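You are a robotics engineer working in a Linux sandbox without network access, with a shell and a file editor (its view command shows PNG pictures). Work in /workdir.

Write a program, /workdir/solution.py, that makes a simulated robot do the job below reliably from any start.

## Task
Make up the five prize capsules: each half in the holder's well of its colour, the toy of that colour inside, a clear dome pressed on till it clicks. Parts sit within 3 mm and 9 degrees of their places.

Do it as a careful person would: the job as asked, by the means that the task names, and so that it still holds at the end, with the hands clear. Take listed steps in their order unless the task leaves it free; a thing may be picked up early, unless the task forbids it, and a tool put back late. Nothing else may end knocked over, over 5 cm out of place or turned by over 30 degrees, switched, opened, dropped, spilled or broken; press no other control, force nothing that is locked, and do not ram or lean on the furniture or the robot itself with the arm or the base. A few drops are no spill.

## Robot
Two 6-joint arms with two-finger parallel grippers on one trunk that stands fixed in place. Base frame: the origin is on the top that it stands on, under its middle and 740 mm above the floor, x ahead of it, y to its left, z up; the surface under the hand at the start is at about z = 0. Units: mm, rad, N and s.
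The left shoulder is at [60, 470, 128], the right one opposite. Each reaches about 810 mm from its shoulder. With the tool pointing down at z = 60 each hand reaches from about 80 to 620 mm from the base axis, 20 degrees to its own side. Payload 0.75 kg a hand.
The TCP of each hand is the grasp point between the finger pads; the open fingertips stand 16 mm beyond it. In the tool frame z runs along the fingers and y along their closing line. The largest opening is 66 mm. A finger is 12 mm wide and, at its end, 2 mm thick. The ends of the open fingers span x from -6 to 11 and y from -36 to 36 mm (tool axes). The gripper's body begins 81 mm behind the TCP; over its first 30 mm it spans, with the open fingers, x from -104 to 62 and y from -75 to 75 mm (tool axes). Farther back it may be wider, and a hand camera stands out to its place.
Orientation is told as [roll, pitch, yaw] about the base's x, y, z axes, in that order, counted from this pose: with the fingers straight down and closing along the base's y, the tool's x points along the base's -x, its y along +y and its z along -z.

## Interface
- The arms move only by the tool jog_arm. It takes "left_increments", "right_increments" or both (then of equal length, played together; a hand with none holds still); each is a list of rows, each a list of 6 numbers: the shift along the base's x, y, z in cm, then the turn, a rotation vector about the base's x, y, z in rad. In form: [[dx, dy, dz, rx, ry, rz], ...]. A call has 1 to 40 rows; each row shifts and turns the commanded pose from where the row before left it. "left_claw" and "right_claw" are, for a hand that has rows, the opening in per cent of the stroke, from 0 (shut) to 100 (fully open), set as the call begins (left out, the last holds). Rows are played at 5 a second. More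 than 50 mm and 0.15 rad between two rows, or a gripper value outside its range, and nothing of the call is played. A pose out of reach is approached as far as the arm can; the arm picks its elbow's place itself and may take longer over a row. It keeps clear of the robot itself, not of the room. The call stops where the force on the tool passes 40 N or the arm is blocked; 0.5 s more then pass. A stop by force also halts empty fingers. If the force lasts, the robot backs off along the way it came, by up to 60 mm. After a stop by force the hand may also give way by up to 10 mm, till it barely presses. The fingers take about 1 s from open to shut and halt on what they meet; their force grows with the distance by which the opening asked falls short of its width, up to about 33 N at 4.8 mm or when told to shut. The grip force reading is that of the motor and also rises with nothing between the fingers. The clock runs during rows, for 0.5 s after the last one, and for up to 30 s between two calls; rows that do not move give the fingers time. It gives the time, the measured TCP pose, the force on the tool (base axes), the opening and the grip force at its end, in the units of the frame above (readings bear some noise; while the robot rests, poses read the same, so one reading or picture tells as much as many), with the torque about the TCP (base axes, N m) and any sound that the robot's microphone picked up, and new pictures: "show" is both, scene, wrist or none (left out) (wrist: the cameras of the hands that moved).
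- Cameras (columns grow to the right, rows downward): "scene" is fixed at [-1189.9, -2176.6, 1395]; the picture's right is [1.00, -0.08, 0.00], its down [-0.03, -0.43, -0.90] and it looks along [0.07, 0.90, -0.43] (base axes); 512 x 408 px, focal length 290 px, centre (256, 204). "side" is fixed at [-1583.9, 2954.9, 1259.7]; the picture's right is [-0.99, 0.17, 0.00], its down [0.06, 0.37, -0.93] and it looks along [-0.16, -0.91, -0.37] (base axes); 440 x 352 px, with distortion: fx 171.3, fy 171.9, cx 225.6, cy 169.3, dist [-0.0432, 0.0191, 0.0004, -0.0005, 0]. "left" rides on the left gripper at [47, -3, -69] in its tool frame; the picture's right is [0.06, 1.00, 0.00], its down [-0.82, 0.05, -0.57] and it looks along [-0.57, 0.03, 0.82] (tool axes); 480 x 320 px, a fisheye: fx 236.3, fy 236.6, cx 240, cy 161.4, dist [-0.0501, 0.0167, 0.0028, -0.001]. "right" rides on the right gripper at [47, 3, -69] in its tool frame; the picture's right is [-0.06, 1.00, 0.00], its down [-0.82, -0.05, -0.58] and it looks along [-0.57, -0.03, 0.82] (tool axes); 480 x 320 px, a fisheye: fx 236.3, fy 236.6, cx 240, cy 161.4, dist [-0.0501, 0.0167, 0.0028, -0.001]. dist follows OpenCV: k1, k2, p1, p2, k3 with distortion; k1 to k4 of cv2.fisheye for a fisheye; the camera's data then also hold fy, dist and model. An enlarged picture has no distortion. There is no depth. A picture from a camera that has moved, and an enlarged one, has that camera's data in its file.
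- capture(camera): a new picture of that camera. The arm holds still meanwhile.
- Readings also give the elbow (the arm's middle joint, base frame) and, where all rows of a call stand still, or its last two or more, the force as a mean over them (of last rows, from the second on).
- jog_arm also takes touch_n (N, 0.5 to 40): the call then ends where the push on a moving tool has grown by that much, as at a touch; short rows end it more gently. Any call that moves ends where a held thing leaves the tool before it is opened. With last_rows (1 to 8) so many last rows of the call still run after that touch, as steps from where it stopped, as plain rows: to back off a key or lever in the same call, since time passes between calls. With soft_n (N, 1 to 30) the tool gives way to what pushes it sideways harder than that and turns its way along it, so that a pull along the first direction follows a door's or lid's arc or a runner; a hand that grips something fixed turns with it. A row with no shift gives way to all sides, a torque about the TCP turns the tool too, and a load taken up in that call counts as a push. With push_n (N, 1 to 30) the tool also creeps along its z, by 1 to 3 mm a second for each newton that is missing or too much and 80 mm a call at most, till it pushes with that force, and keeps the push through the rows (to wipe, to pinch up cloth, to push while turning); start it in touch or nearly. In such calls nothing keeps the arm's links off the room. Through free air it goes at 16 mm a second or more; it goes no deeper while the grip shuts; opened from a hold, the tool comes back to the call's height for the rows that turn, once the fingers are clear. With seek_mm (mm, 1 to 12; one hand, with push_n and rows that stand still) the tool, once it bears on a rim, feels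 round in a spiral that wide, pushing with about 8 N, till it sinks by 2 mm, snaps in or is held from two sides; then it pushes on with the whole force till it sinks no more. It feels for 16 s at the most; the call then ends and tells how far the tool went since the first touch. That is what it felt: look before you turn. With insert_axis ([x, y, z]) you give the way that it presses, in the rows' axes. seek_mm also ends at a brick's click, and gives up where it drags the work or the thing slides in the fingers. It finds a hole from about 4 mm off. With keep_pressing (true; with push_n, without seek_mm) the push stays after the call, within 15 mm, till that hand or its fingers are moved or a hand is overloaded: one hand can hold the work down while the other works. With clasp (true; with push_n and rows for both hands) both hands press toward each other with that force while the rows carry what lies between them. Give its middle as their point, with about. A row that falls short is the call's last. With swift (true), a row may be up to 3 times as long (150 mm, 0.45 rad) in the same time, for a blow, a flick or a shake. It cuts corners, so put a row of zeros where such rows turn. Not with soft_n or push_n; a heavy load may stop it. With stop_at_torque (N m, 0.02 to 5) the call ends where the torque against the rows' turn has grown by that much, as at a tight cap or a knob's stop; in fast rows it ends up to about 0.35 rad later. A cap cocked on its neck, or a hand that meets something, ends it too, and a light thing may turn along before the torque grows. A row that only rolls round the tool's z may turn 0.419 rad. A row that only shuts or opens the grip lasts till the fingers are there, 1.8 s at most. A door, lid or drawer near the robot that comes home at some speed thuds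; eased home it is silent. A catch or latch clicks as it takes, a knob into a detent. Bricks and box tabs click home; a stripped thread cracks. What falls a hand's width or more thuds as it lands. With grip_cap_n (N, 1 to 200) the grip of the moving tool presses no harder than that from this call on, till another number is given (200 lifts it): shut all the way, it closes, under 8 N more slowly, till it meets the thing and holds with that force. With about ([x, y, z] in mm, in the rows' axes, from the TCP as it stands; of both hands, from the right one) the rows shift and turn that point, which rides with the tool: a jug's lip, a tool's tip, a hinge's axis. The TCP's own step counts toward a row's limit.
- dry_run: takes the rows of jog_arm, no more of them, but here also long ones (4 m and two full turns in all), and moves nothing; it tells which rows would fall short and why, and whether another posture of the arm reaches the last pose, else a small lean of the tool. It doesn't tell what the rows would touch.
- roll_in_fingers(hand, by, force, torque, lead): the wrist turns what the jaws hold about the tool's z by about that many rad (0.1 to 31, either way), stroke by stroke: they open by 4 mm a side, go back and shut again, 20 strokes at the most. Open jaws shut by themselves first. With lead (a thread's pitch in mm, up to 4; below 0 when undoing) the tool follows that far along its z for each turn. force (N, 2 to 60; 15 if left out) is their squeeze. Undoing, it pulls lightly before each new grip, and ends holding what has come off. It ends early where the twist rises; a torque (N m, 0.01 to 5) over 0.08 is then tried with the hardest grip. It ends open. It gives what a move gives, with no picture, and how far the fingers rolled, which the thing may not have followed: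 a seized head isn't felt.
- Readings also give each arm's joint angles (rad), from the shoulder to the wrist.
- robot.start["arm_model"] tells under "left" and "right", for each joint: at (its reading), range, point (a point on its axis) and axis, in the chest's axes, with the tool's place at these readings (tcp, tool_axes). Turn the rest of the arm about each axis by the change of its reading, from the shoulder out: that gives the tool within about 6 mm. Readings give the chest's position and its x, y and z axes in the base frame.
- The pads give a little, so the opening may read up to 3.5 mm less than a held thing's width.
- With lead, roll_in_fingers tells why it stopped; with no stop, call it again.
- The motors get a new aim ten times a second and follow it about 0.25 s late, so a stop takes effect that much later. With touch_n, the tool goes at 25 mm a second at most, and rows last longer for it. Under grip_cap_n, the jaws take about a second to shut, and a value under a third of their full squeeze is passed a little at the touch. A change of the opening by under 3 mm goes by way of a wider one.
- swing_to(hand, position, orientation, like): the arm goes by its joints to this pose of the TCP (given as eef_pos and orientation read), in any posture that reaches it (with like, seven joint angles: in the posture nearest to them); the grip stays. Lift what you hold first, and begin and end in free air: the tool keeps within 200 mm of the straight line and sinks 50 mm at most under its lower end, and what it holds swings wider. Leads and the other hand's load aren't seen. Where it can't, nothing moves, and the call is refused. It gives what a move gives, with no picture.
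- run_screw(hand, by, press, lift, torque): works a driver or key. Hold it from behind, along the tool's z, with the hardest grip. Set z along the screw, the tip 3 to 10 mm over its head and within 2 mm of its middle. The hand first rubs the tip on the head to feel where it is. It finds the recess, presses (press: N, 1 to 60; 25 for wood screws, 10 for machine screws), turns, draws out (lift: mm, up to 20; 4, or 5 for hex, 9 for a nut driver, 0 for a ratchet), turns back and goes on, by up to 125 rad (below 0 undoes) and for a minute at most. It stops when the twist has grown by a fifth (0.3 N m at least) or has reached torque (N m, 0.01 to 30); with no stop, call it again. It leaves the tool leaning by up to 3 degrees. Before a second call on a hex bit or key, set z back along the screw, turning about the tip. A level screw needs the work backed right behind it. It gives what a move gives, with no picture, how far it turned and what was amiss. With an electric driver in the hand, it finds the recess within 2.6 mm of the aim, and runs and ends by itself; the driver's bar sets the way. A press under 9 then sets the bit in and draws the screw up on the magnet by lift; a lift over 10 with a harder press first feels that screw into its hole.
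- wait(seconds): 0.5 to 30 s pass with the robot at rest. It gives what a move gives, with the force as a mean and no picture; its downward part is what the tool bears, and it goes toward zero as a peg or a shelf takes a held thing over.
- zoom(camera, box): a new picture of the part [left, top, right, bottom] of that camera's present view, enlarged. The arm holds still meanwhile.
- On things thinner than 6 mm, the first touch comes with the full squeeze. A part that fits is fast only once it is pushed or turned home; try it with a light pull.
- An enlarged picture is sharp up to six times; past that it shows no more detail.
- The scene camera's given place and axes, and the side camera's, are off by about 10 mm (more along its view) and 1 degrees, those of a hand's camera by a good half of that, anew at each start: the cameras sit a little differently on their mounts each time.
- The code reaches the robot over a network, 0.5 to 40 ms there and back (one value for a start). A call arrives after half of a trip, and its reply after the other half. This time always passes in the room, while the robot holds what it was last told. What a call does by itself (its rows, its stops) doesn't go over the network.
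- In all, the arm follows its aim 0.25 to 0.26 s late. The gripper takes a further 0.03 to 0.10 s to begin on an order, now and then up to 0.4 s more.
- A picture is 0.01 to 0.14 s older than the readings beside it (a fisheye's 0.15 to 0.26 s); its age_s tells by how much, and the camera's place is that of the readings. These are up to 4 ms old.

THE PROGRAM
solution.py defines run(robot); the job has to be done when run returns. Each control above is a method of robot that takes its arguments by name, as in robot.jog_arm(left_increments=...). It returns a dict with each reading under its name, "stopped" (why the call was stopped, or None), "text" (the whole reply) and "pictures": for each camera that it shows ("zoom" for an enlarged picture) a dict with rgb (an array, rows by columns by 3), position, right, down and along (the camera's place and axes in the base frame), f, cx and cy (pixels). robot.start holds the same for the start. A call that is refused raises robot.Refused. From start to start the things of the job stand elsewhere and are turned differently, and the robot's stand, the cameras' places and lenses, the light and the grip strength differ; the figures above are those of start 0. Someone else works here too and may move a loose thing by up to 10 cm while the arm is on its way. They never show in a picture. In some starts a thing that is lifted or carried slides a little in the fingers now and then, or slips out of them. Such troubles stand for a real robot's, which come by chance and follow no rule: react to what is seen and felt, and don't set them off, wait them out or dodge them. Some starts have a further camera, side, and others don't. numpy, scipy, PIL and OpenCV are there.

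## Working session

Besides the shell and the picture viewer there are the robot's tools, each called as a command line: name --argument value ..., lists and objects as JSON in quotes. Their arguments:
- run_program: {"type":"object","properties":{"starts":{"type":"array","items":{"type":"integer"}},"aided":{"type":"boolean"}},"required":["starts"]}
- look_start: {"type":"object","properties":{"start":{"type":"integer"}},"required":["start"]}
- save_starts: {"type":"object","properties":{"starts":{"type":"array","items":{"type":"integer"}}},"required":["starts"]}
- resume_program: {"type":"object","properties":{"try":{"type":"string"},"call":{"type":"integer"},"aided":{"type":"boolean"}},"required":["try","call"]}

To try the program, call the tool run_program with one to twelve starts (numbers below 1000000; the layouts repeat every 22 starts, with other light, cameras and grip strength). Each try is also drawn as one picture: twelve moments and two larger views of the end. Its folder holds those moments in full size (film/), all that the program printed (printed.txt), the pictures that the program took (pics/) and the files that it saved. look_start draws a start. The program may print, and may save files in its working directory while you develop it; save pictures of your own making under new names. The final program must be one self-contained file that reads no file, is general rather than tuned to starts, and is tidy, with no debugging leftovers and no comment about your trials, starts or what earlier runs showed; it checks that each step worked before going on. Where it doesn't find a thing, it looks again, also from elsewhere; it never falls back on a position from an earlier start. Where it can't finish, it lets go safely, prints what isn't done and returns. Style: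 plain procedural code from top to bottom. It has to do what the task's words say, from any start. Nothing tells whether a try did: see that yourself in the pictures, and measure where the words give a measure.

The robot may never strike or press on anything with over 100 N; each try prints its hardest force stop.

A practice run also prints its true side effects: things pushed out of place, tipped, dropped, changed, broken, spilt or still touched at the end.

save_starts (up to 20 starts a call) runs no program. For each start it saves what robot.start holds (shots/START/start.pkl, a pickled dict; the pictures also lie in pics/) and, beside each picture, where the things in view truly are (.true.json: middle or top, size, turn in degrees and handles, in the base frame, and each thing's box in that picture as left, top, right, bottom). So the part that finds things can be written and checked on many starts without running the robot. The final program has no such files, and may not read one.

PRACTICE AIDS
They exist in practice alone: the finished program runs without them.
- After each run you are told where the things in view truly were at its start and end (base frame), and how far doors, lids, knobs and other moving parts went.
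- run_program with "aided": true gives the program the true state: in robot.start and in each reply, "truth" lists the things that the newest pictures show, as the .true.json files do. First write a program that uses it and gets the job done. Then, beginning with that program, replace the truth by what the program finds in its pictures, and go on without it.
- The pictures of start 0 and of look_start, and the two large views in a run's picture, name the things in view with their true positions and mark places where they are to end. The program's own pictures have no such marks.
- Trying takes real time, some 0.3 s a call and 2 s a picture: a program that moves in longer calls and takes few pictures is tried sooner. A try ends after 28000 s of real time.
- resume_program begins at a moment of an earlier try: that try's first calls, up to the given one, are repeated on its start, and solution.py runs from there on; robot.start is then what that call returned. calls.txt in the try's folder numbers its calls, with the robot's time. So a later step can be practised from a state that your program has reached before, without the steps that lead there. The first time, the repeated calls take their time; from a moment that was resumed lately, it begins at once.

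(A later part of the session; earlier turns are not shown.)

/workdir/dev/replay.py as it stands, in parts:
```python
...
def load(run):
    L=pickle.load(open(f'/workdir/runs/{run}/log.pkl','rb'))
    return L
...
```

View /workdir/v/a.png

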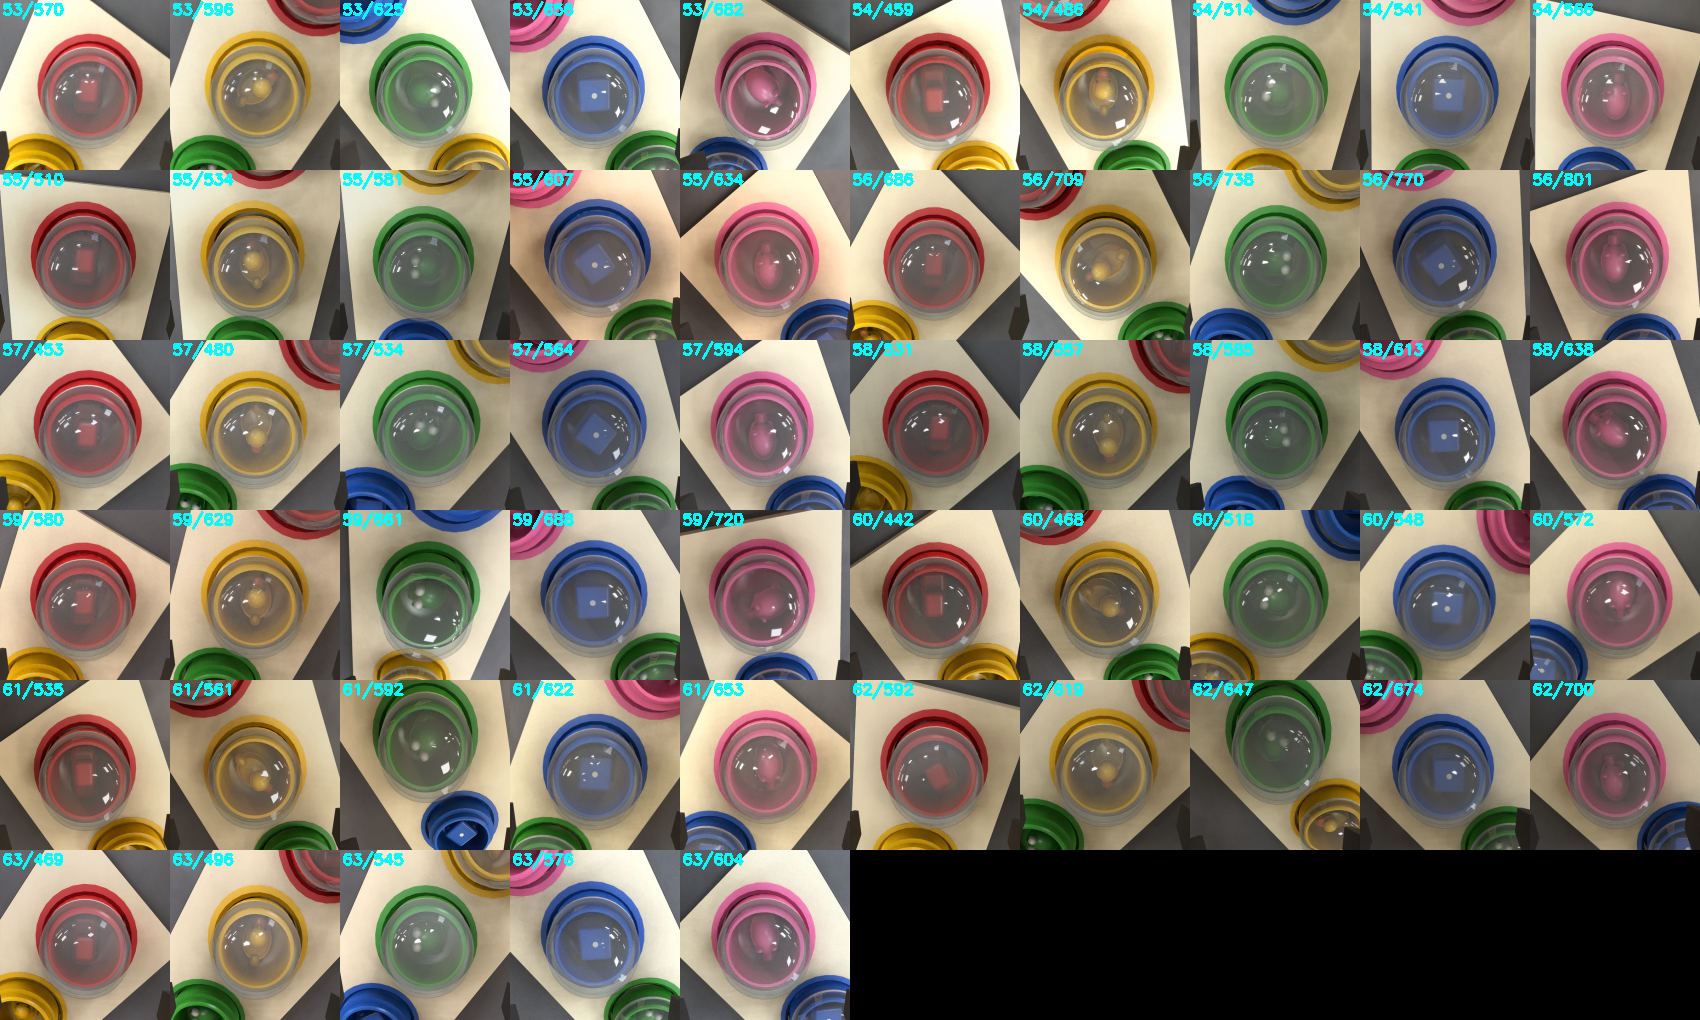

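run_program --starts '[64,65,66,67,68,69,70,71,72,73,74]'

```text
start 64: the program ran to its end; ended at 841 s after 631 calls; force stops 0; side effects: none; picture: runs/024_start64/film.png
truly, at the start (base frame, mm): capsule holder middle [295.0, 110.0, 14.0], turned -90.0 degrees; capsule half middle [294.0, -280.0, 16.0], turned 86.0 degrees; toy car middle [479.0, 96.0, 9.0], turned -50.0 degrees; capsule half middle [400.0, -197.0, 16.0], turned -58.0 degrees; toy duck middle [312.0, -138.0, 11.0], turned 129.0 degrees; capsule half middle [415.0, 261.0, 16.0], turned -19.0 degrees; toy frog middle [246.0, -136.0, 9.0], turned -48.0 degrees; capsule half middle [410.0, 120.0, 16.0], turned 67.0 degrees; toy die middle [501.0, 156.0, 10.0], turned 156.0 degrees; capsule half middle [160.0, 218.0, 16.0], turned 21.0 degrees; toy pig middle [402.0, -113.0, 10.0], turned -123.0 degrees; capsule dome middle [378.0, -334.0, 13.0], turned -25.0 degrees; capsule dome middle [116.0, -290.0, 13.0], turned 49.0 degrees; capsule dome middle [486.0, -98.0, 13.0], turned -85.0 degrees; capsule dome middle [191.0, 306.0, 13.0], turned 92.0 degrees; capsule dome middle [356.0, 491.0, 13.0], turned -31.0 degrees
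truly, at the end (base frame, mm): capsule holder middle [295.0, 110.0, 14.0], turned -90.0 degrees; capsule half middle [294.0, 243.0, 28.0], turned 155.0 degrees; toy car middle [294.0, 243.0, 25.0], turned -44.0 degrees; capsule half middle [294.0, 176.0, 28.0], turned 6.0 degrees; toy duck middle [295.0, 176.0, 27.0], turned 124.0 degrees; capsule half middle [295.0, 110.0, 28.0], turned -44.0 degrees; toy frog middle [296.0, 109.0, 25.0], turned 22.0 degrees; capsule half middle [296.0, 44.0, 28.0], turned 52.0 degrees; toy die middle [295.0, 43.0, 26.0], turned 119.0 degrees; capsule half middle [295.0, -23.0, 28.0], turned 25.0 degrees; toy pig middle [294.0, -24.0, 26.0], turned -118.0 degrees; capsule dome middle [295.0, -23.0, 51.0], turned 14.0 degrees; capsule dome middle [296.0, 44.0, 51.0], turned 42.0 degrees; capsule dome middle [294.0, 176.0, 51.0], turned 93.0 degrees; capsule dome middle [294.0, 243.0, 51.0], turned -79.0 degrees

start 65: the program ran to its end; ended at 800 s after 604 calls; force stops 0; side effects: none; picture: runs/024_start65/film.png
truly, at the start (base frame, mm): capsule holder middle [297.0, -22.0, 14.0], turned -93.0 degrees; capsule half middle [307.0, -245.0, 16.0], turned -84.0 degrees; capsule half middle [426.0, -137.0, 16.0], turned 40.0 degrees; toy duck middle [205.0, -29.0, 11.0], turned 20.0 degrees; capsule half middle [416.0, 50.0, 16.0], turned 131.0 degrees; toy frog middle [191.0, -133.0, 9.0], turned -92.0 degrees; capsule half middle [434.0, 412.0, 16.0], turned -165.0 degrees; capsule half middle [290.0, 300.0, 16.0], turned -133.0 degrees; toy pig middle [557.0, -122.0, 10.0], turned -25.0 degrees; capsule dome middle [238.0, -241.0, 13.0], turned -174.0 degrees; capsule dome middle [439.0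, -378.0, 13.0], turned -141.0 degrees; capsule dome middle [334.0, -346.0, 13.0], turned -127.0 degrees; capsule dome middle [490.0, 206.0, 13.0], turned 179.0 degrees; capsule dome middle [485.0, 289.0, 13.0], turned 19.0 degrees; leaflet middle [709.0, -58.0, 133.0], turned -90.0 degrees
truly, at the end (base frame, mm): capsule holder middle [297.0, -22.0, 14.0], turned -93.0 degrees; capsule half middle [304.0, 111.0, 28.0], turned -21.0 degrees; capsule half middle [300.0, 44.0, 28.0], turned 60.0 degrees; toy duck middle [301.0, 41.0, 27.0], turned -52.0 degrees; capsule half middle [297.0, -20.0, 28.0], turned 118.0 degrees; toy frog middle [297.0, -20.0, 25.0], turned -26.0 degrees; capsule half middle [293.0, -88.0, 28.0], turned 144.0 degrees; toy die middle [292.0, -86.0, 26.0], turned 155.0 degrees; capsule half middle [291.0, -154.0, 28.0], turned 159.0 degrees; toy pig middle [292.0, -155.0, 26.0], turned 53.0 degrees; capsule dome middle [297.0, -20.0, 51.0], turned -162.0 degrees; capsule dome middle [291.0, -154.0, 51.0], turned -100.0 degrees; capsule dome middle [293.0, -88.0, 51.0], turned -92.0 degrees; capsule dome middle [300.0, 44.0, 51.0], turned 150.0 degrees; capsule dome middle [304.0, 111.0, 51.0], turned -14.0 degrees

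start 66: the program ran to its end; ended at 765 s after 573 calls; force stops 0; side effects: none; picture: runs/024_start66/film.png
truly, at the start (base frame, mm): capsule holder middle [317.0, 51.0, 14.0], turned -91.0 degrees; capsule half middle [414.0, -278.0, 16.0], turned -11.0 degrees; toy car middle [476.0, 255.0, 9.0], turned -117.0 degrees; capsule half middle [442.0, -43.0, 16.0], turned 50.0 degrees; toy duck middle [259.0, -158.0, 11.0], turned 98.0 degrees; capsule half middle [490.0, 66.0, 16.0], turned -153.0 degrees; toy frog middle [409.0, 38.0, 9.0], turned -46.0 degrees; capsule half middle [300.0, 426.0, 16.0], turned -7.0 degrees; toy die middle [527.0, 149.0, 10.0], turned 111.0 degrees; capsule half middle [225.0, 303.0, 16.0], turned -10.0 degrees; toy pig middle [280.0, -208.0, 10.0], turned 96.0 degrees; capsule dome middle [319.0, -293.0, 13.0], turned 67.0 degrees; capsule dome middle [531.0, -104.0, 13.0], turned 146.0 degrees; capsule dome middle [495.0, -186.0, 13.0], turned -22.0 degrees; capsule dome middle [438.0, 458.0, 13.0], turned -170.0 degrees; capsule dome middle [474.0, 316.0, 13.0], turned -80.0 degrees
truly, at the end (base frame, mm): capsule holder middle [317.0, 51.0, 14.0], turned -91.0 degrees; capsule half middle [319.0, 183.0, 28.0], turned 54.0 degrees; toy car middle [318.0, 183.0, 25.0], turned -51.0 degrees; capsule half middle [318.0, 117.0, 28.0], turned 98.0 degrees; toy duck middle [318.0, 115.0, 27.0], turned 126.0 degrees; capsule half middle [318.0, 51.0, 28.0], turned -163.0 degrees; toy frog middle [315.0, 49.0, 25.0], turned 20.0 degrees; capsule half middle [315.0, -16.0, 28.0], turned -60.0 degrees; toy die middle [315.0, -17.0, 26.0], turned 114.0 degrees; capsule half middle [314.0, -82.0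, 28.0], turned -31.0 degrees; toy pig middle [310.0, -84.0, 26.0], turned 60.0 degrees; capsule dome middle [314.0, -82.0, 51.0], turned 90.0 degrees; capsule dome middle [318.0, 51.0, 51.0], turned 172.0 degrees; capsule dome middle [315.0, -16.0, 51.0], turned 6.0 degrees; capsule dome middle [319.0, 183.0, 51.0], turned 145.0 degrees; capsule dome middle [318.0, 117.0, 51.0], turned -113.0 degrees

start 67: the program ran to its end; ended at 695 s after 530 calls; force stops 0; side effects: none; picture: runs/024_start67/film.png
truly, at the start (base frame, mm): capsule holder middle [310.0, 5.0, 14.0], turned 86.0 degrees; capsule half middle [331.0, -270.0, 16.0], turned -158.0 degrees; toy car middle [200.0, -5.0, 9.0], turned -23.0 degrees; capsule half middle [593.0, -338.0, 16.0], turned 101.0 degrees; capsule half middle [438.0, 181.0, 16.0], turned -176.0 degrees; toy frog middle [477.0, -154.0, 9.0], turned 36.0 degrees; capsule half middle [513.0, 108.0, 16.0], turned -111.0 degrees; toy die middle [428.0, 267.0, 10.0], turned -117.0 degrees; capsule half middle [331.0, 301.0, 16.0], turned 77.0 degrees; toy pig middle [403.0, -376.0, 10.0], turned 174.0 degrees; capsule dome middle [421.0, 79.0, 13.0], turned -67.0 degrees; capsule dome middle [139.0, -111.0, 13.0], turned -175.0 degrees; capsule dome middle [489.0, -77.0, 13.0], turned -144.0 degrees; capsule dome middle [396.0, 398.0, 13.0], turned -122.0 degrees; capsule dome middle [497.0, 282.0, 13.0], turned -129.0 degrees; leaflet middle [714.0, 65.0, 133.0], turned -88.0 degrees
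truly, at the end (base frame, mm): capsule holder middle [310.0, 5.0, 14.0], turned 86.0 degrees; capsule half middle [300.0, -127.0, 28.0], turned -138.0 degrees; toy car middle [300.0, -127.0, 25.0], turned -126.0 degrees; capsule half middle [305.0, -61.0, 28.0], turned 134.0 degrees; toy duck middle [304.0, -61.0, 27.0], turned -121.0 degrees; capsule half middle [310.0, 6.0, 28.0], turned 158.0 degrees; toy frog middle [308.0, 6.0, 25.0], turned -29.0 degrees; capsule half middle [315.0, 72.0, 28.0], turned -129.0 degrees; toy die middle [317.0, 73.0, 26.0], turned -145.0 degrees; capsule half middle [319.0, 137.0, 28.0], turned 56.0 degrees; toy pig middle [317.0, 139.0, 26.0], turned -52.0 degrees; capsule dome middle [310.0, 6.0, 51.0], turned -81.0 degrees; capsule dome middle [300.0, -127.0, 51.0], turned 162.0 degrees; capsule dome middle [305.0, -61.0, 51.0], turned -128.0 degrees; capsule dome middle [319.0, 137.0, 51.0], turned -162.0 degrees; capsule dome middle [315.0, 72.0, 51.0], turned -160.0 degrees

start 68: the program ran to its end; ended at 829 s after 626 calls; force stops 0; side effects: none; picture: runs/024_start68/film.png
truly, at the start (base frame, mm): capsule holder middle [315.0, 70.0, 14.0], turned -90.0 degrees; capsule half middle [231.0, -161.0, 16.0], turned 70.0 degrees; toy car middle [402.0, 240.0, 9.0], turned 170.0 degrees; capsule half middle [407.0, -205.0, 16.0], turned 150.0 degrees; toy duck middle [299.0, -179.0, 11.0], turned 118.0 degrees; capsule half middle [169.0, 55.0, 16.0], turned -44.0 degrees; toy frog middle [543.0, 233.0, 9.0], turned -50.0 degrees; capsule half middle [491.0, 410.0, 16.0], turned -108.0 degrees; toy die middle [233.0, 52.0, 10.0], turned -121.0 degrees; capsule half middle [365.0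, 355.0, 16.0], turned 42.0 degrees; toy pig middle [549.0, 137.0, 10.0], turned -16.0 degrees; capsule dome middle [541.0, 78.0, 13.0], turned 1.0 degrees; capsule dome middle [550.0, -105.0, 13.0], turned 2.0 degrees; capsule dome middle [422.0, 65.0, 13.0], turned 102.0 degrees; capsule dome middle [212.0, 484.0, 13.0], turned -94.0 degrees; capsule dome middle [467.0, 327.0, 13.0], turned -65.0 degrees
truly, at the end (base frame, mm): capsule holder middle [315.0, 70.0, 14.0], turned -90.0 degrees; capsule half middle [314.0, 203.0, 28.0], turned 116.0 degrees; toy car middle [314.0, 202.0, 25.0], turned 138.0 degrees; capsule half middle [316.0, 137.0, 28.0], turned -150.0 degrees; toy duck middle [316.0, 138.0, 27.0], turned 127.0 degrees; capsule half middle [315.0, 71.0, 28.0], turned -35.0 degrees; toy frog middle [314.0, 71.0, 25.0], turned -145.0 degrees; capsule half middle [314.0, 4.0, 28.0], turned -166.0 degrees; toy die middle [315.0, 3.0, 26.0], turned -150.0 degrees; capsule half middle [315.0, -61.0, 28.0], turned -4.0 degrees; toy pig middle [315.0, -61.0, 26.0], turned -121.0 degrees; capsule dome middle [315.0, 71.0, 51.0], turned -18.0 degrees; capsule dome middle [315.0, -61.0, 51.0], turned 24.0 degrees; capsule dome middle [314.0, 4.0, 51.0], turned 88.0 degrees; capsule dome middle [314.0, 203.0, 51.0], turned -145.0 degrees; capsule dome middle [316.0, 137.0, 51.0], turned -132.0 degrees

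start 69: the program ran to its end; ended at 811 s after 600 calls; force stops 0; side effects: none; picture: runs/024_start69/film.png
truly, at the start (base frame, mm): capsule holder middle [258.0, 71.0, 14.0], turned -89.0 degrees; capsule half middle [291.0, -217.0, 16.0], turned -34.0 degrees; toy car middle [169.0, 262.0, 9.0], turned 65.0 degrees; capsule half middle [176.0, -264.0, 16.0], turned -18.0 degrees; toy duck middle [389.0, -55.0, 11.0], turned 113.0 degrees; capsule half middle [312.0, 467.0, 16.0], turned -99.0 degrees; toy frog middle [128.0, 14.0, 9.0], turned 83.0 degrees; capsule half middle [143.0, 107.0, 16.0], turned 61.0 degrees; toy die middle [410.0, 161.0, 10.0], turned -74.0 degrees; capsule half middle [485.0, 115.0, 16.0], turned 122.0 degrees; toy pig middle [522.0, -84.0, 10.0], turned 170.0 degrees; capsule dome middle [526.0, -248.0, 13.0], turned -82.0 degrees; capsule dome middle [450.0, 27.0, 13.0], turned -137.0 degrees; capsule dome middle [354.0, -296.0, 13.0], turned 93.0 degrees; capsule dome middle [438.0, 308.0, 13.0], turned 27.0 degrees; capsule dome middle [362.0, 241.0, 13.0], turned -10.0 degrees
truly, at the end (base frame, mm): capsule holder middle [258.0, 71.0, 14.0], turned -89.0 degrees; capsule half middle [256.0, 203.0, 28.0], turned 24.0 degrees; toy car middle [255.0, 202.0, 25.0], turned 123.0 degrees; toy duck middle [257.0, 138.0, 27.0], turned 115.0 degrees; capsule half middle [259.0, 71.0, 28.0], turned -163.0 degrees; capsule half middle [259.0, 5.0, 28.0], turned 73.0 degrees; toy die middle [258.0, 6.0, 26.0], turned -66.0 degrees; capsule half middle [260.0, -60.0, 28.0], turned 92.0 degrees; toy pig middle [258.0, -64.0, 26.0], turned -120.0 degrees; capsule dome middle [259.0, 5.0, 51.0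], turned -39.0 degrees; capsule dome middle [259.0, 71.0, 51.0], turned -152.0 degrees; capsule dome middle [260.0, -60.0, 51.0], turned 123.0 degrees; capsule dome middle [256.0, 203.0, 51.0], turned -3.0 degrees; capsule dome middle [257.0, 138.0, 51.0], turned -32.0 degrees

start 70: the program ran to its end; ended at 805 s after 596 calls; force stops 0; side effects: none; picture: runs/024_start70/film.png
truly, at the start (base frame, mm): capsule holder middle [280.0, 33.0, 14.0], turned -89.0 degrees; capsule half middle [147.0, -43.0, 16.0], turned 26.0 degrees; toy car middle [429.0, 247.0, 9.0], turned 51.0 degrees; capsule half middle [384.0, -79.0, 16.0], turned -40.0 degrees; toy duck middle [520.0, -192.0, 11.0], turned -94.0 degrees; toy frog middle [154.0, 308.0, 9.0], turned -24.0 degrees; capsule half middle [484.0, 326.0, 16.0], turned -101.0 degrees; toy die middle [158.0, 57.0, 10.0], turned 17.0 degrees; capsule half middle [400.0, 409.0, 16.0], turned 150.0 degrees; toy pig middle [103.0, 93.0, 10.0], turned 124.0 degrees; capsule dome middle [243.0, -214.0, 13.0], turned 128.0 degrees; capsule dome middle [409.0, -245.0, 13.0], turned -85.0 degrees; capsule dome middle [329.0, 279.0, 13.0], turned 155.0 degrees; capsule dome middle [236.0, 364.0, 13.0], turned 120.0 degrees; party chew carton middle [700.0, -370.0, 50.0], turned -87.0 degrees
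truly, at the end (base frame, mm): capsule holder middle [274.0, 33.0, 14.0], turned -91.0 degrees; capsule half middle [277.0, 166.0, 28.0], turned 59.0 degrees; toy car middle [278.0, 166.0, 25.0], turned -50.0 degrees; capsule half middle [276.0, 99.0, 28.0], turned 10.0 degrees; toy duck middle [281.0, 98.0, 27.0], turned -133.0 degrees; capsule half middle [274.0, 33.0, 28.0], turned 164.0 degrees; toy frog middle [276.0, 33.0, 25.0], turned -156.0 degrees; capsule half middle [273.0, -32.0, 28.0], turned -151.0 degrees; toy die middle [271.0, -31.0, 26.0], turned -28.0 degrees; capsule half middle [272.0, -100.0, 28.0], turned 90.0 degrees; toy pig middle [269.0, -103.0, 26.0], turned 57.0 degrees; capsule dome middle [274.0, 33.0, 51.0], turned 140.0 degrees; capsule dome middle [272.0, -100.0, 51.0], turned -45.0 degrees; capsule dome middle [273.0, -32.0, 51.0], turned -55.0 degrees; capsule dome middle [276.0, 99.0, 51.0], turned 61.0 degrees; capsule dome middle [277.0, 166.0, 51.0], turned 62.0 degrees

start 71: the program ran to its end; ended at 906 s after 682 calls; force stops 0; side effects: none; picture: runs/024_start71/film.png
truly, at the start (base frame, mm): capsule holder middle [341.0, -13.0, 14.0], turned 93.0 degrees; capsule half middle [141.0, -199.0, 16.0], turned 131.0 degrees; toy car middle [454.0, -171.0, 9.0], turned -84.0 degrees; capsule half middle [313.0, -291.0, 16.0], turned -46.0 degrees; toy duck middle [520.0, 95.0, 11.0], turned -173.0 degrees; capsule half middle [484.0, 274.0, 16.0], turned -114.0 degrees; toy frog middle [554.0, -12.0, 9.0], turned -105.0 degrees; capsule half middle [448.0, 62.0, 16.0], turned -64.0 degrees; toy die middle [251.0, 233.0, 10.0], turned -14.0 degrees; capsule half middle [279.0, 416.0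, 16.0], turned 172.0 degrees; toy pig middle [506.0, -243.0, 10.0], turned -29.0 degrees; capsule dome middle [216.0, 53.0, 13.0], turned -94.0 degrees; capsule dome middle [423.0, -350.0, 13.0], turned -67.0 degrees; capsule dome middle [431.0, -234.0, 13.0], turned 97.0 degrees; capsule dome middle [408.0, 384.0, 13.0], turned -7.0 degrees; capsule dome middle [179.0, 170.0, 13.0], turned 133.0 degrees
truly, at the end (base frame, mm): capsule holder middle [341.0, -13.0, 14.0], turned 93.0 degrees; capsule half middle [347.0, -145.0, 28.0], turned 103.0 degrees; toy car middle [348.0, -145.0, 25.0], turned -132.0 degrees; capsule half middle [344.0, -80.0, 28.0], turned -27.0 degrees; toy duck middle [344.0, -80.0, 27.0], turned 55.0 degrees; capsule half middle [340.0, -14.0, 28.0], turned -179.0 degrees; toy frog middle [337.0, -13.0, 25.0], turned -19.0 degrees; capsule half middle [336.0, 54.0, 28.0], turned -74.0 degrees; toy die middle [335.0, 55.0, 26.0], turned -56.0 degrees; capsule half middle [333.0, 120.0, 28.0], turned 130.0 degrees; toy pig middle [334.0, 120.0, 26.0], turned 126.0 degrees; capsule dome middle [340.0, -14.0, 51.0], turned -110.0 degrees; capsule dome middle [347.0, -145.0, 51.0], turned -38.0 degrees; capsule dome middle [344.0, -80.0, 51.0], turned 119.0 degrees; capsule dome middle [333.0, 120.0, 51.0], turned -45.0 degrees; capsule dome middle [336.0, 54.0, 51.0], turned 145.0 degrees

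start 72: the program ran to its end; ended at 824 s after 617 calls; force stops 0; side effects: none; picture: runs/024_start72/film.png
truly, at the start (base frame, mm): capsule holder middle [255.0, 47.0, 14.0], turned -93.0 degrees; capsule half middle [368.0, -128.0, 16.0], turned -148.0 degrees; toy car middle [488.0, -59.0, 9.0], turned -23.0 degrees; capsule half middle [143.0, 62.0, 16.0], turned -128.0 degrees; toy duck middle [426.0, -61.0, 11.0], turned -111.0 degrees; capsule half middle [302.0, 278.0, 16.0], turned 173.0 degrees; toy frog middle [296.0, -394.0, 9.0], turned 12.0 degrees; capsule half middle [364.0, 40.0, 16.0], turned 12.0 degrees; toy die middle [465.0, 111.0, 10.0], turned 27.0 degrees; capsule half middle [384.0, 327.0, 16.0], turned 53.0 degrees; toy pig middle [397.0, 237.0, 10.0], turned -11.0 degrees; capsule dome middle [439.0, -250.0, 13.0], turned -28.0 degrees; capsule dome middle [249.0, -188.0, 13.0], turned 113.0 degrees; capsule dome middle [503.0, 202.0, 13.0], turned 166.0 degrees; leaflet middle [662.0, 103.0, 133.0], turned -89.0 degrees
truly, at the end (base frame, mm): capsule holder middle [255.0, 47.0, 14.0], turned -93.0 degrees; capsule half middle [261.0, 180.0, 28.0], turned -94.0 degrees; capsule half middle [258.0, 114.0, 28.0], turned -112.0 degrees; toy duck middle [257.0, 116.0, 27.0], turned -60.0 degrees; capsule half middle [255.0, 46.0, 28.0], turned 147.0 degrees; toy frog middle [251.0, 47.0, 25.0], turned -24.0 degrees; capsule half middle [251.0, -18.0, 28.0], turned -2.0 degrees; toy die middle [252.0, -16.0, 26.0], turned 22.0 degrees; capsule half middle [249.0, -84.0, 28.0], turned 4.0 degrees; toy pig middle [249.0, -82.0, 26.0], turned -115.0 degrees; capsule dome middle [249.0, -84.0, 51.0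], turned 6.0 degrees; capsule dome middle [251.0, -18.0, 51.0], turned 124.0 degrees; capsule dome middle [255.0, 46.0, 51.0], turned 168.0 degrees; capsule dome middle [258.0, 114.0, 51.0], turned 154.0 degrees

start 73: the program ran to its end; ended at 866 s after 641 calls; force stops 0; side effects: none; picture: runs/024_start73/film.png
truly, at the start (base frame, mm): capsule holder middle [363.0, -47.0, 14.0], turned 1.0 degrees; capsule half middle [114.0, -157.0, 16.0], turned -60.0 degrees; toy car middle [282.0, 351.0, 9.0], turned 157.0 degrees; capsule half middle [270.0, -257.0, 16.0], turned 100.0 degrees; toy duck middle [379.0, 157.0, 11.0], turned -32.0 degrees; capsule half middle [401.0, 433.0, 16.0], turned 52.0 degrees; toy frog middle [426.0, -349.0, 9.0], turned -118.0 degrees; capsule half middle [485.0, 99.0, 16.0], turned 136.0 degrees; toy die middle [312.0, 74.0, 10.0], turned 65.0 degrees; capsule half middle [86.0, 186.0, 16.0], turned -116.0 degrees; toy pig middle [394.0, -187.0, 10.0], turned 91.0 degrees; capsule dome middle [238.0, 73.0, 13.0], turned -123.0 degrees; capsule dome middle [135.0, -39.0, 13.0], turned 21.0 degrees; capsule dome middle [101.0, -293.0, 13.0], turned -102.0 degrees; capsule dome middle [273.0, 228.0, 13.0], turned -100.0 degrees; capsule dome middle [376.0, 96.0, 13.0], turned -96.0 degrees
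truly, at the end (base frame, mm): capsule holder middle [363.0, -47.0, 14.0], turned 1.0 degrees; capsule half middle [231.0, -49.0, 28.0], turned -73.0 degrees; toy car middle [230.0, -49.0, 25.0], turned 111.0 degrees; capsule half middle [297.0, -49.0, 28.0], turned 91.0 degrees; toy duck middle [298.0, -48.0, 27.0], turned -61.0 degrees; capsule half middle [363.0, -48.0, 28.0], turned 24.0 degrees; toy frog middle [363.0, -48.0, 25.0], turned -36.0 degrees; capsule half middle [428.0, -46.0, 28.0], turned 48.0 degrees; toy die middle [430.0, -47.0, 26.0], turned -38.0 degrees; capsule half middle [495.0, -45.0, 28.0], turned -168.0 degrees; toy pig middle [492.0, -49.0, 26.0], turned 42.0 degrees; capsule dome middle [363.0, -48.0, 51.0], turned -163.0 degrees; capsule dome middle [297.0, -49.0, 51.0], turned -34.0 degrees; capsule dome middle [231.0, -49.0, 51.0], turned -134.0 degrees; capsule dome middle [495.0, -45.0, 51.0], turned 139.0 degrees; capsule dome middle [428.0, -46.0, 51.0], turned -172.0 degrees

start 74: the program ran to its end; ended at 825 s after 649 calls; force stops 0; side effects: none; picture: runs/024_start74/film.png
truly, at the start (base frame, mm): capsule holder middle [264.0, 91.0, 14.0], turned -94.0 degrees; capsule half middle [110.0, -32.0, 16.0], turned -146.0 degrees; toy car middle [331.0, -171.0, 9.0], turned -93.0 degrees; capsule half middle [411.0, -120.0, 16.0], turned -125.0 degrees; capsule half middle [423.0, 246.0, 16.0], turned -83.0 degrees; capsule half middle [392.0, 80.0, 16.0], turned -105.0 degrees; toy die middle [367.0, 414.0, 10.0], turned -53.0 degrees; capsule half middle [182.0, 310.0, 16.0], turned -8.0 degrees; toy pig middle [461.0, 0.0, 10.0], turned -106.0 degrees; capsule dome middle [192.0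, -285.0, 13.0], turned 31.0 degrees; capsule dome middle [333.0, -320.0, 13.0], turned -148.0 degrees; capsule dome middle [502.0, -142.0, 13.0], turned 48.0 degrees; capsule dome middle [205.0, 390.0, 13.0], turned 134.0 degrees; capsule dome middle [433.0, 319.0, 13.0], turned -11.0 degrees; leaflet middle [662.0, 120.0, 133.0], turned -88.0 degrees
truly, at the end (base frame, mm): capsule holder middle [264.0, 91.0, 14.0], turned -94.0 degrees; capsule half middle [269.0, 157.0, 28.0], turned -64.0 degrees; capsule half middle [265.0, 91.0, 28.0], turned -101.0 degrees; capsule half middle [260.0, 25.0, 28.0], turned -125.0 degrees; toy die middle [260.0, 25.0, 26.0], turned -69.0 degrees; capsule half middle [254.0, -41.0, 28.0], turned -23.0 degrees; toy pig middle [254.0, -43.0, 26.0], turned -115.0 degrees; capsule dome middle [260.0, 25.0, 51.0], turned 44.0 degrees; capsule dome middle [254.0, -41.0, 51.0], turned -110.0 degrees; capsule dome middle [265.0, 91.0, 51.0], turned 81.0 degrees; capsule dome middle [274.0, 222.0, 51.0], turned 80.0 degrees; capsule dome middle [269.0, 157.0, 51.0], turned -46.0 degrees
```

```bash
cd /workdir/dev; for d in ../runs/024_*; do echo -n "$(cat $d/printed.txt | wc -c) "; done; echo; python3 t60.py 024
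```

```text
0 0 0 0 0 0 0 0 0 0 0 
```

View /workdir/v/a.png

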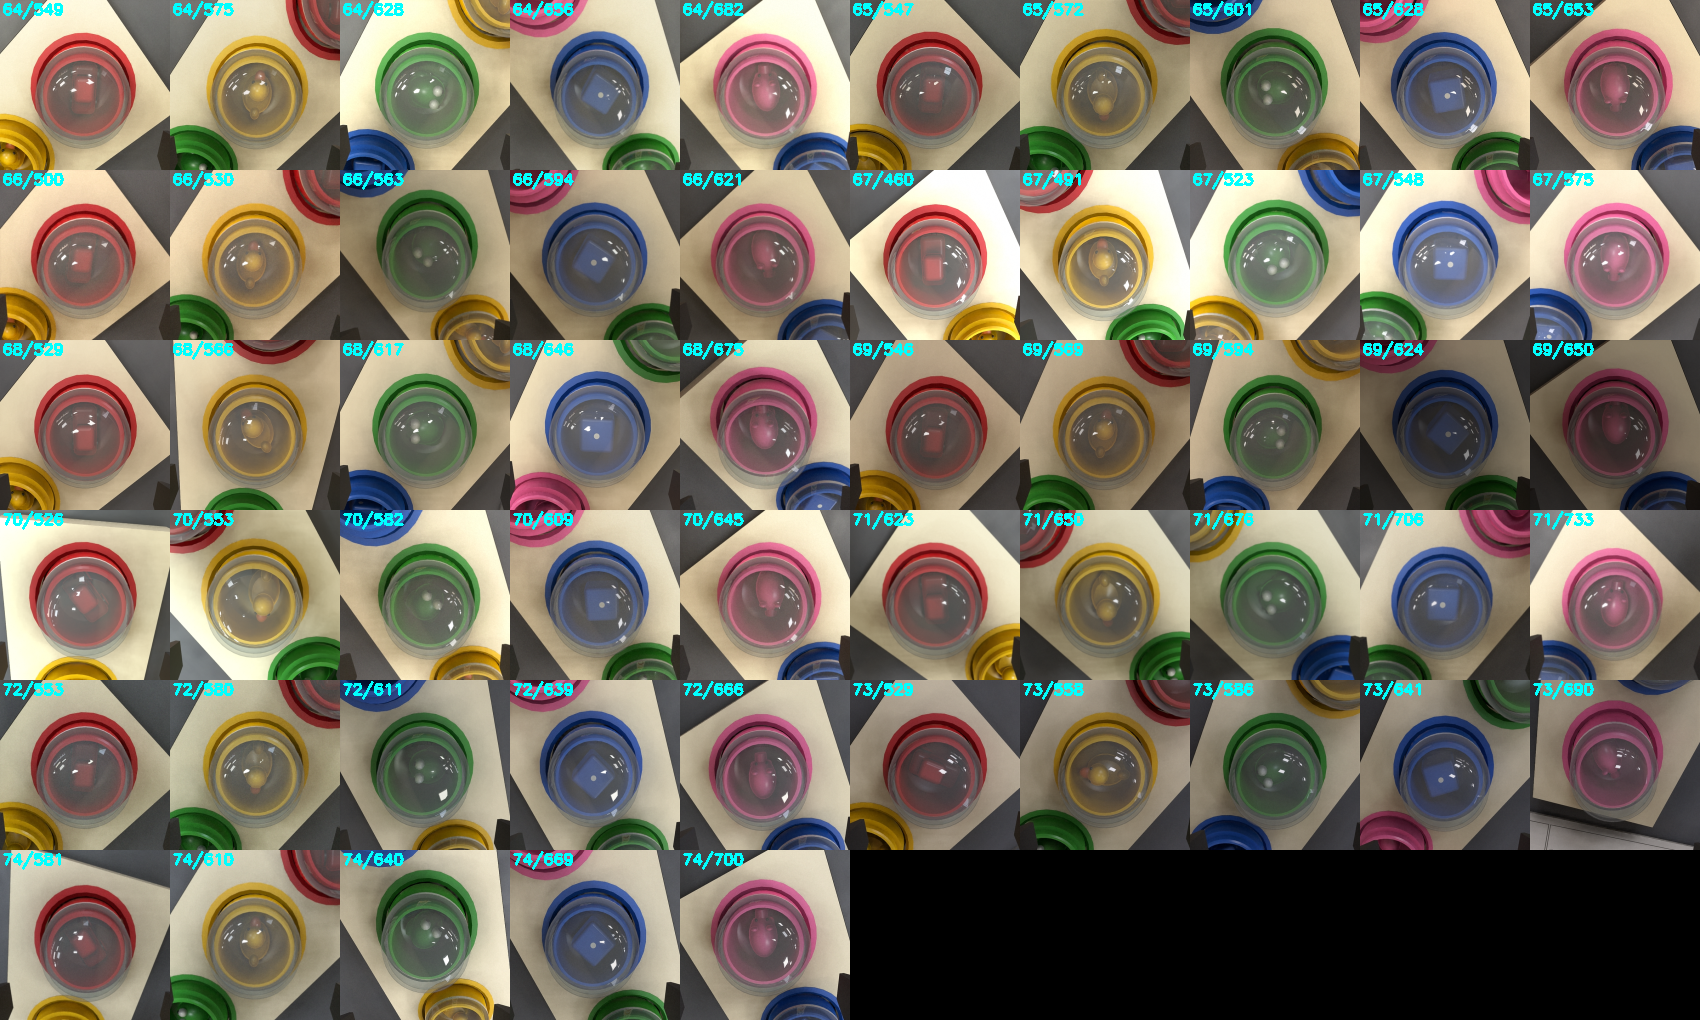

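```bash
cd /workdir/dev; cat > t61.py <<'E'
import sys,glob,json,numpy as np,re
def wides(r):
    out=[]; seen=False
    for f in sorted(glob.glob(r+'/pics/*_zoom.json'),key=lambda f:int(f.split('/')[-1].split('_')[0])):
        c=json.load(open(f)); n=int(f.split('/')[-1].split('_')[0])
        seen|=c['f']>400
        if seen and c['f']<400 and c['position'][2]>192: out.append((n,*np.round(c['position']).astype(int).tolist()))
    return out
for b in sys.argv[1:]:
    for r in sorted(glob.glob('/workdir/runs/%s_*'%b)): print(r[-11:],wides(r))
E
python3 t61.py 021 | cut -c1-200; echo; python3 t61.py 023 024 | cut -c1-200
```

```text
021_start27 [(279, 313, -176, 204)]
021_start31 [(145, 247, -28, 254), (629, 261, -255, 254), (631, 268, -108, 249), (634, 262, 103, 244), (636, 257, 250, 257), (638, 249, 390, 258), (640, 86, 408, 254), (646, 97, 260, 252), (648, 99, 1
021_start35 [(339, 482, 227, 218), (397, 148, 112, 201)]
021_start36 []
021_start37 []
021_start38 []
021_start39 [(357, 448, 133, 218), (496, 445, 128, 215), (687, 280, 247, 193)]
021_start40 []
021_start41 []
021_start42 [(721, 260, -108, 252), (724, 264, 110, 249), (726, 259, 254, 258), (728, 247, 391, 260)]
021_start43 [(399, 171, -171, 206)]
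021_start44 []

023_start53 [(441, 46, -139, 251), (444, 35, -140, 240), (459, 32, -138, 281), (476, 6, 103, 212), (480, -27, -191, 251)]
023_start54 []
023_start55 []
023_start56 []
023_start57 []
023_start58 []
023_start59 [(92, 405, -170, 251), (490, 254, 0, 261), (534, 249, 0, 253)]
023_start60 []
023_start61 []
023_start62 []
023_start63 [(94, 509, -285, 256)]
024_start64 [(453, 454, 178, 266)]
024_start65 []
024_start66 []
024_start67 []
024_start68 []
024_start69 [(96, 407, 321, 249), (413, 249, 55, 254)]
024_start70 [(323, 288, -135, 206), (631, 255, 15, 250)]
024_start71 [(97, 124, -426, 251), (102, 132, -469, 249), (107, 121, 421, 254), (187, 78, -280, 251), (191, 112, -298, 252), (238, 345, -289, 252), (338, 305, 9, 248)]
024_start72 []
024_start73 []
024_start74 [(120, 259, 85, 254), (444, 325, 417, 257)]
```

```bash
cd /workdir/dev; cat > t62.py <<'E'
import sys,glob,cv2,numpy as np
rows=[]
for a in sys.argv[1:]:
    r,n,before=a.split(':'); r=glob.glob('/workdir/runs/02[3-9]_start'+r)[0]
    fs=sorted(glob.glob(r+'/pics/*_zoom.png'),key=lambda f:int(f.split('/')[-1].split('_')[0]))
    k=[int(f.split('/')[-1].split('_')[0]) for f in fs].index(int(n)); ims=[]
    for f in fs[k-int(before):k-int(before)+9]:
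        im=cv2.resize(cv2.imread(f),(200,200),interpolation=cv2.INTER_AREA)
        cv2.putText(im,a.split(':')[0]+'/'+f.split('/')[-1][:3],(3,16),0,.55,(0,255,255),2); ims.append(im)
    while len(ims)<9: ims.append(ims[0]*0)
    rows.append(np.hstack(ims))
cv2.imwrite('/workdir/v/a.png',np.vstack(rows))
E
python3 t62.py 70:323:6 70:631:5 53:459:6 53:476:3 59:490:6 59:534:6
```

```text
(no output)
```

View /workdir/v/a.png

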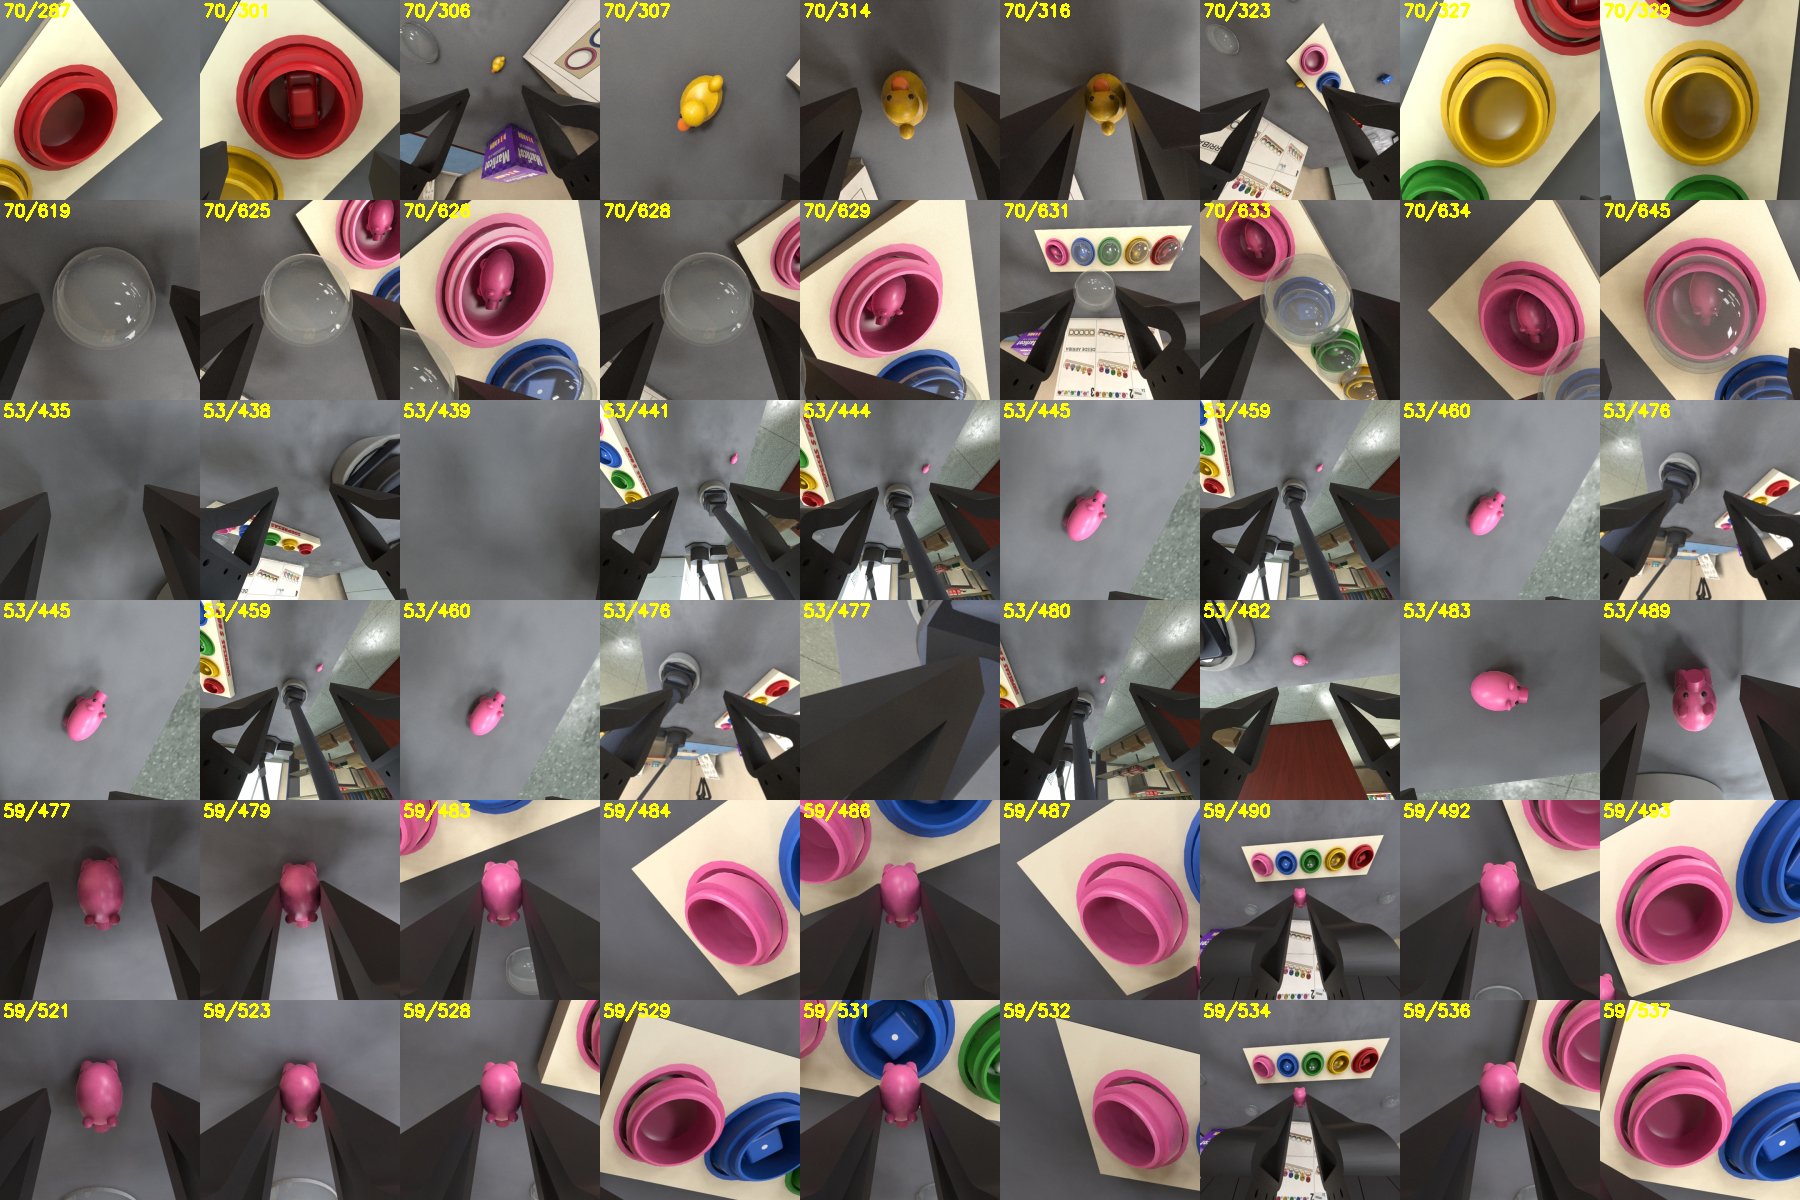

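```bash
cd /workdir/dev; cat > t63.py <<'E'
import sys,glob,cv2,numpy as np
s,a,b=sys.argv[1],int(sys.argv[2]),int(sys.argv[3]); r=glob.glob('/workdir/runs/02[3-9]_start'+s)[0]
ims=[]
for f in sorted(glob.glob(r+'/pics/*_zoom.png'),key=lambda f:int(f.split('/')[-1].split('_')[0])):
    n=int(f.split('/')[-1].split('_')[0])
    if a<=n<=b or any(int(x)<=n<=int(y) for x,y in zip(sys.argv[4::2],sys.argv[5::2])):
        im=cv2.resize(cv2.imread(f),(180,180),interpolation=cv2.INTER_AREA); cv2.putText(im,str(n),(3,16),0,.55,(0,255,255),2); ims.append(im)
while len(ims)%9: ims.append(ims[0]*0)
cv2.imwrite('/workdir/v/b.png',np.vstack([np.hstack(ims[k:k+9]) for k in range(0,len(ims),9)]))
E
python3 t63.py 59 225 290 440 560; python3 t62.py 69:413:6 71:338:6 71:191:4 74:120:6 74:444:5 64:453:5
```

```text
(no output)
```

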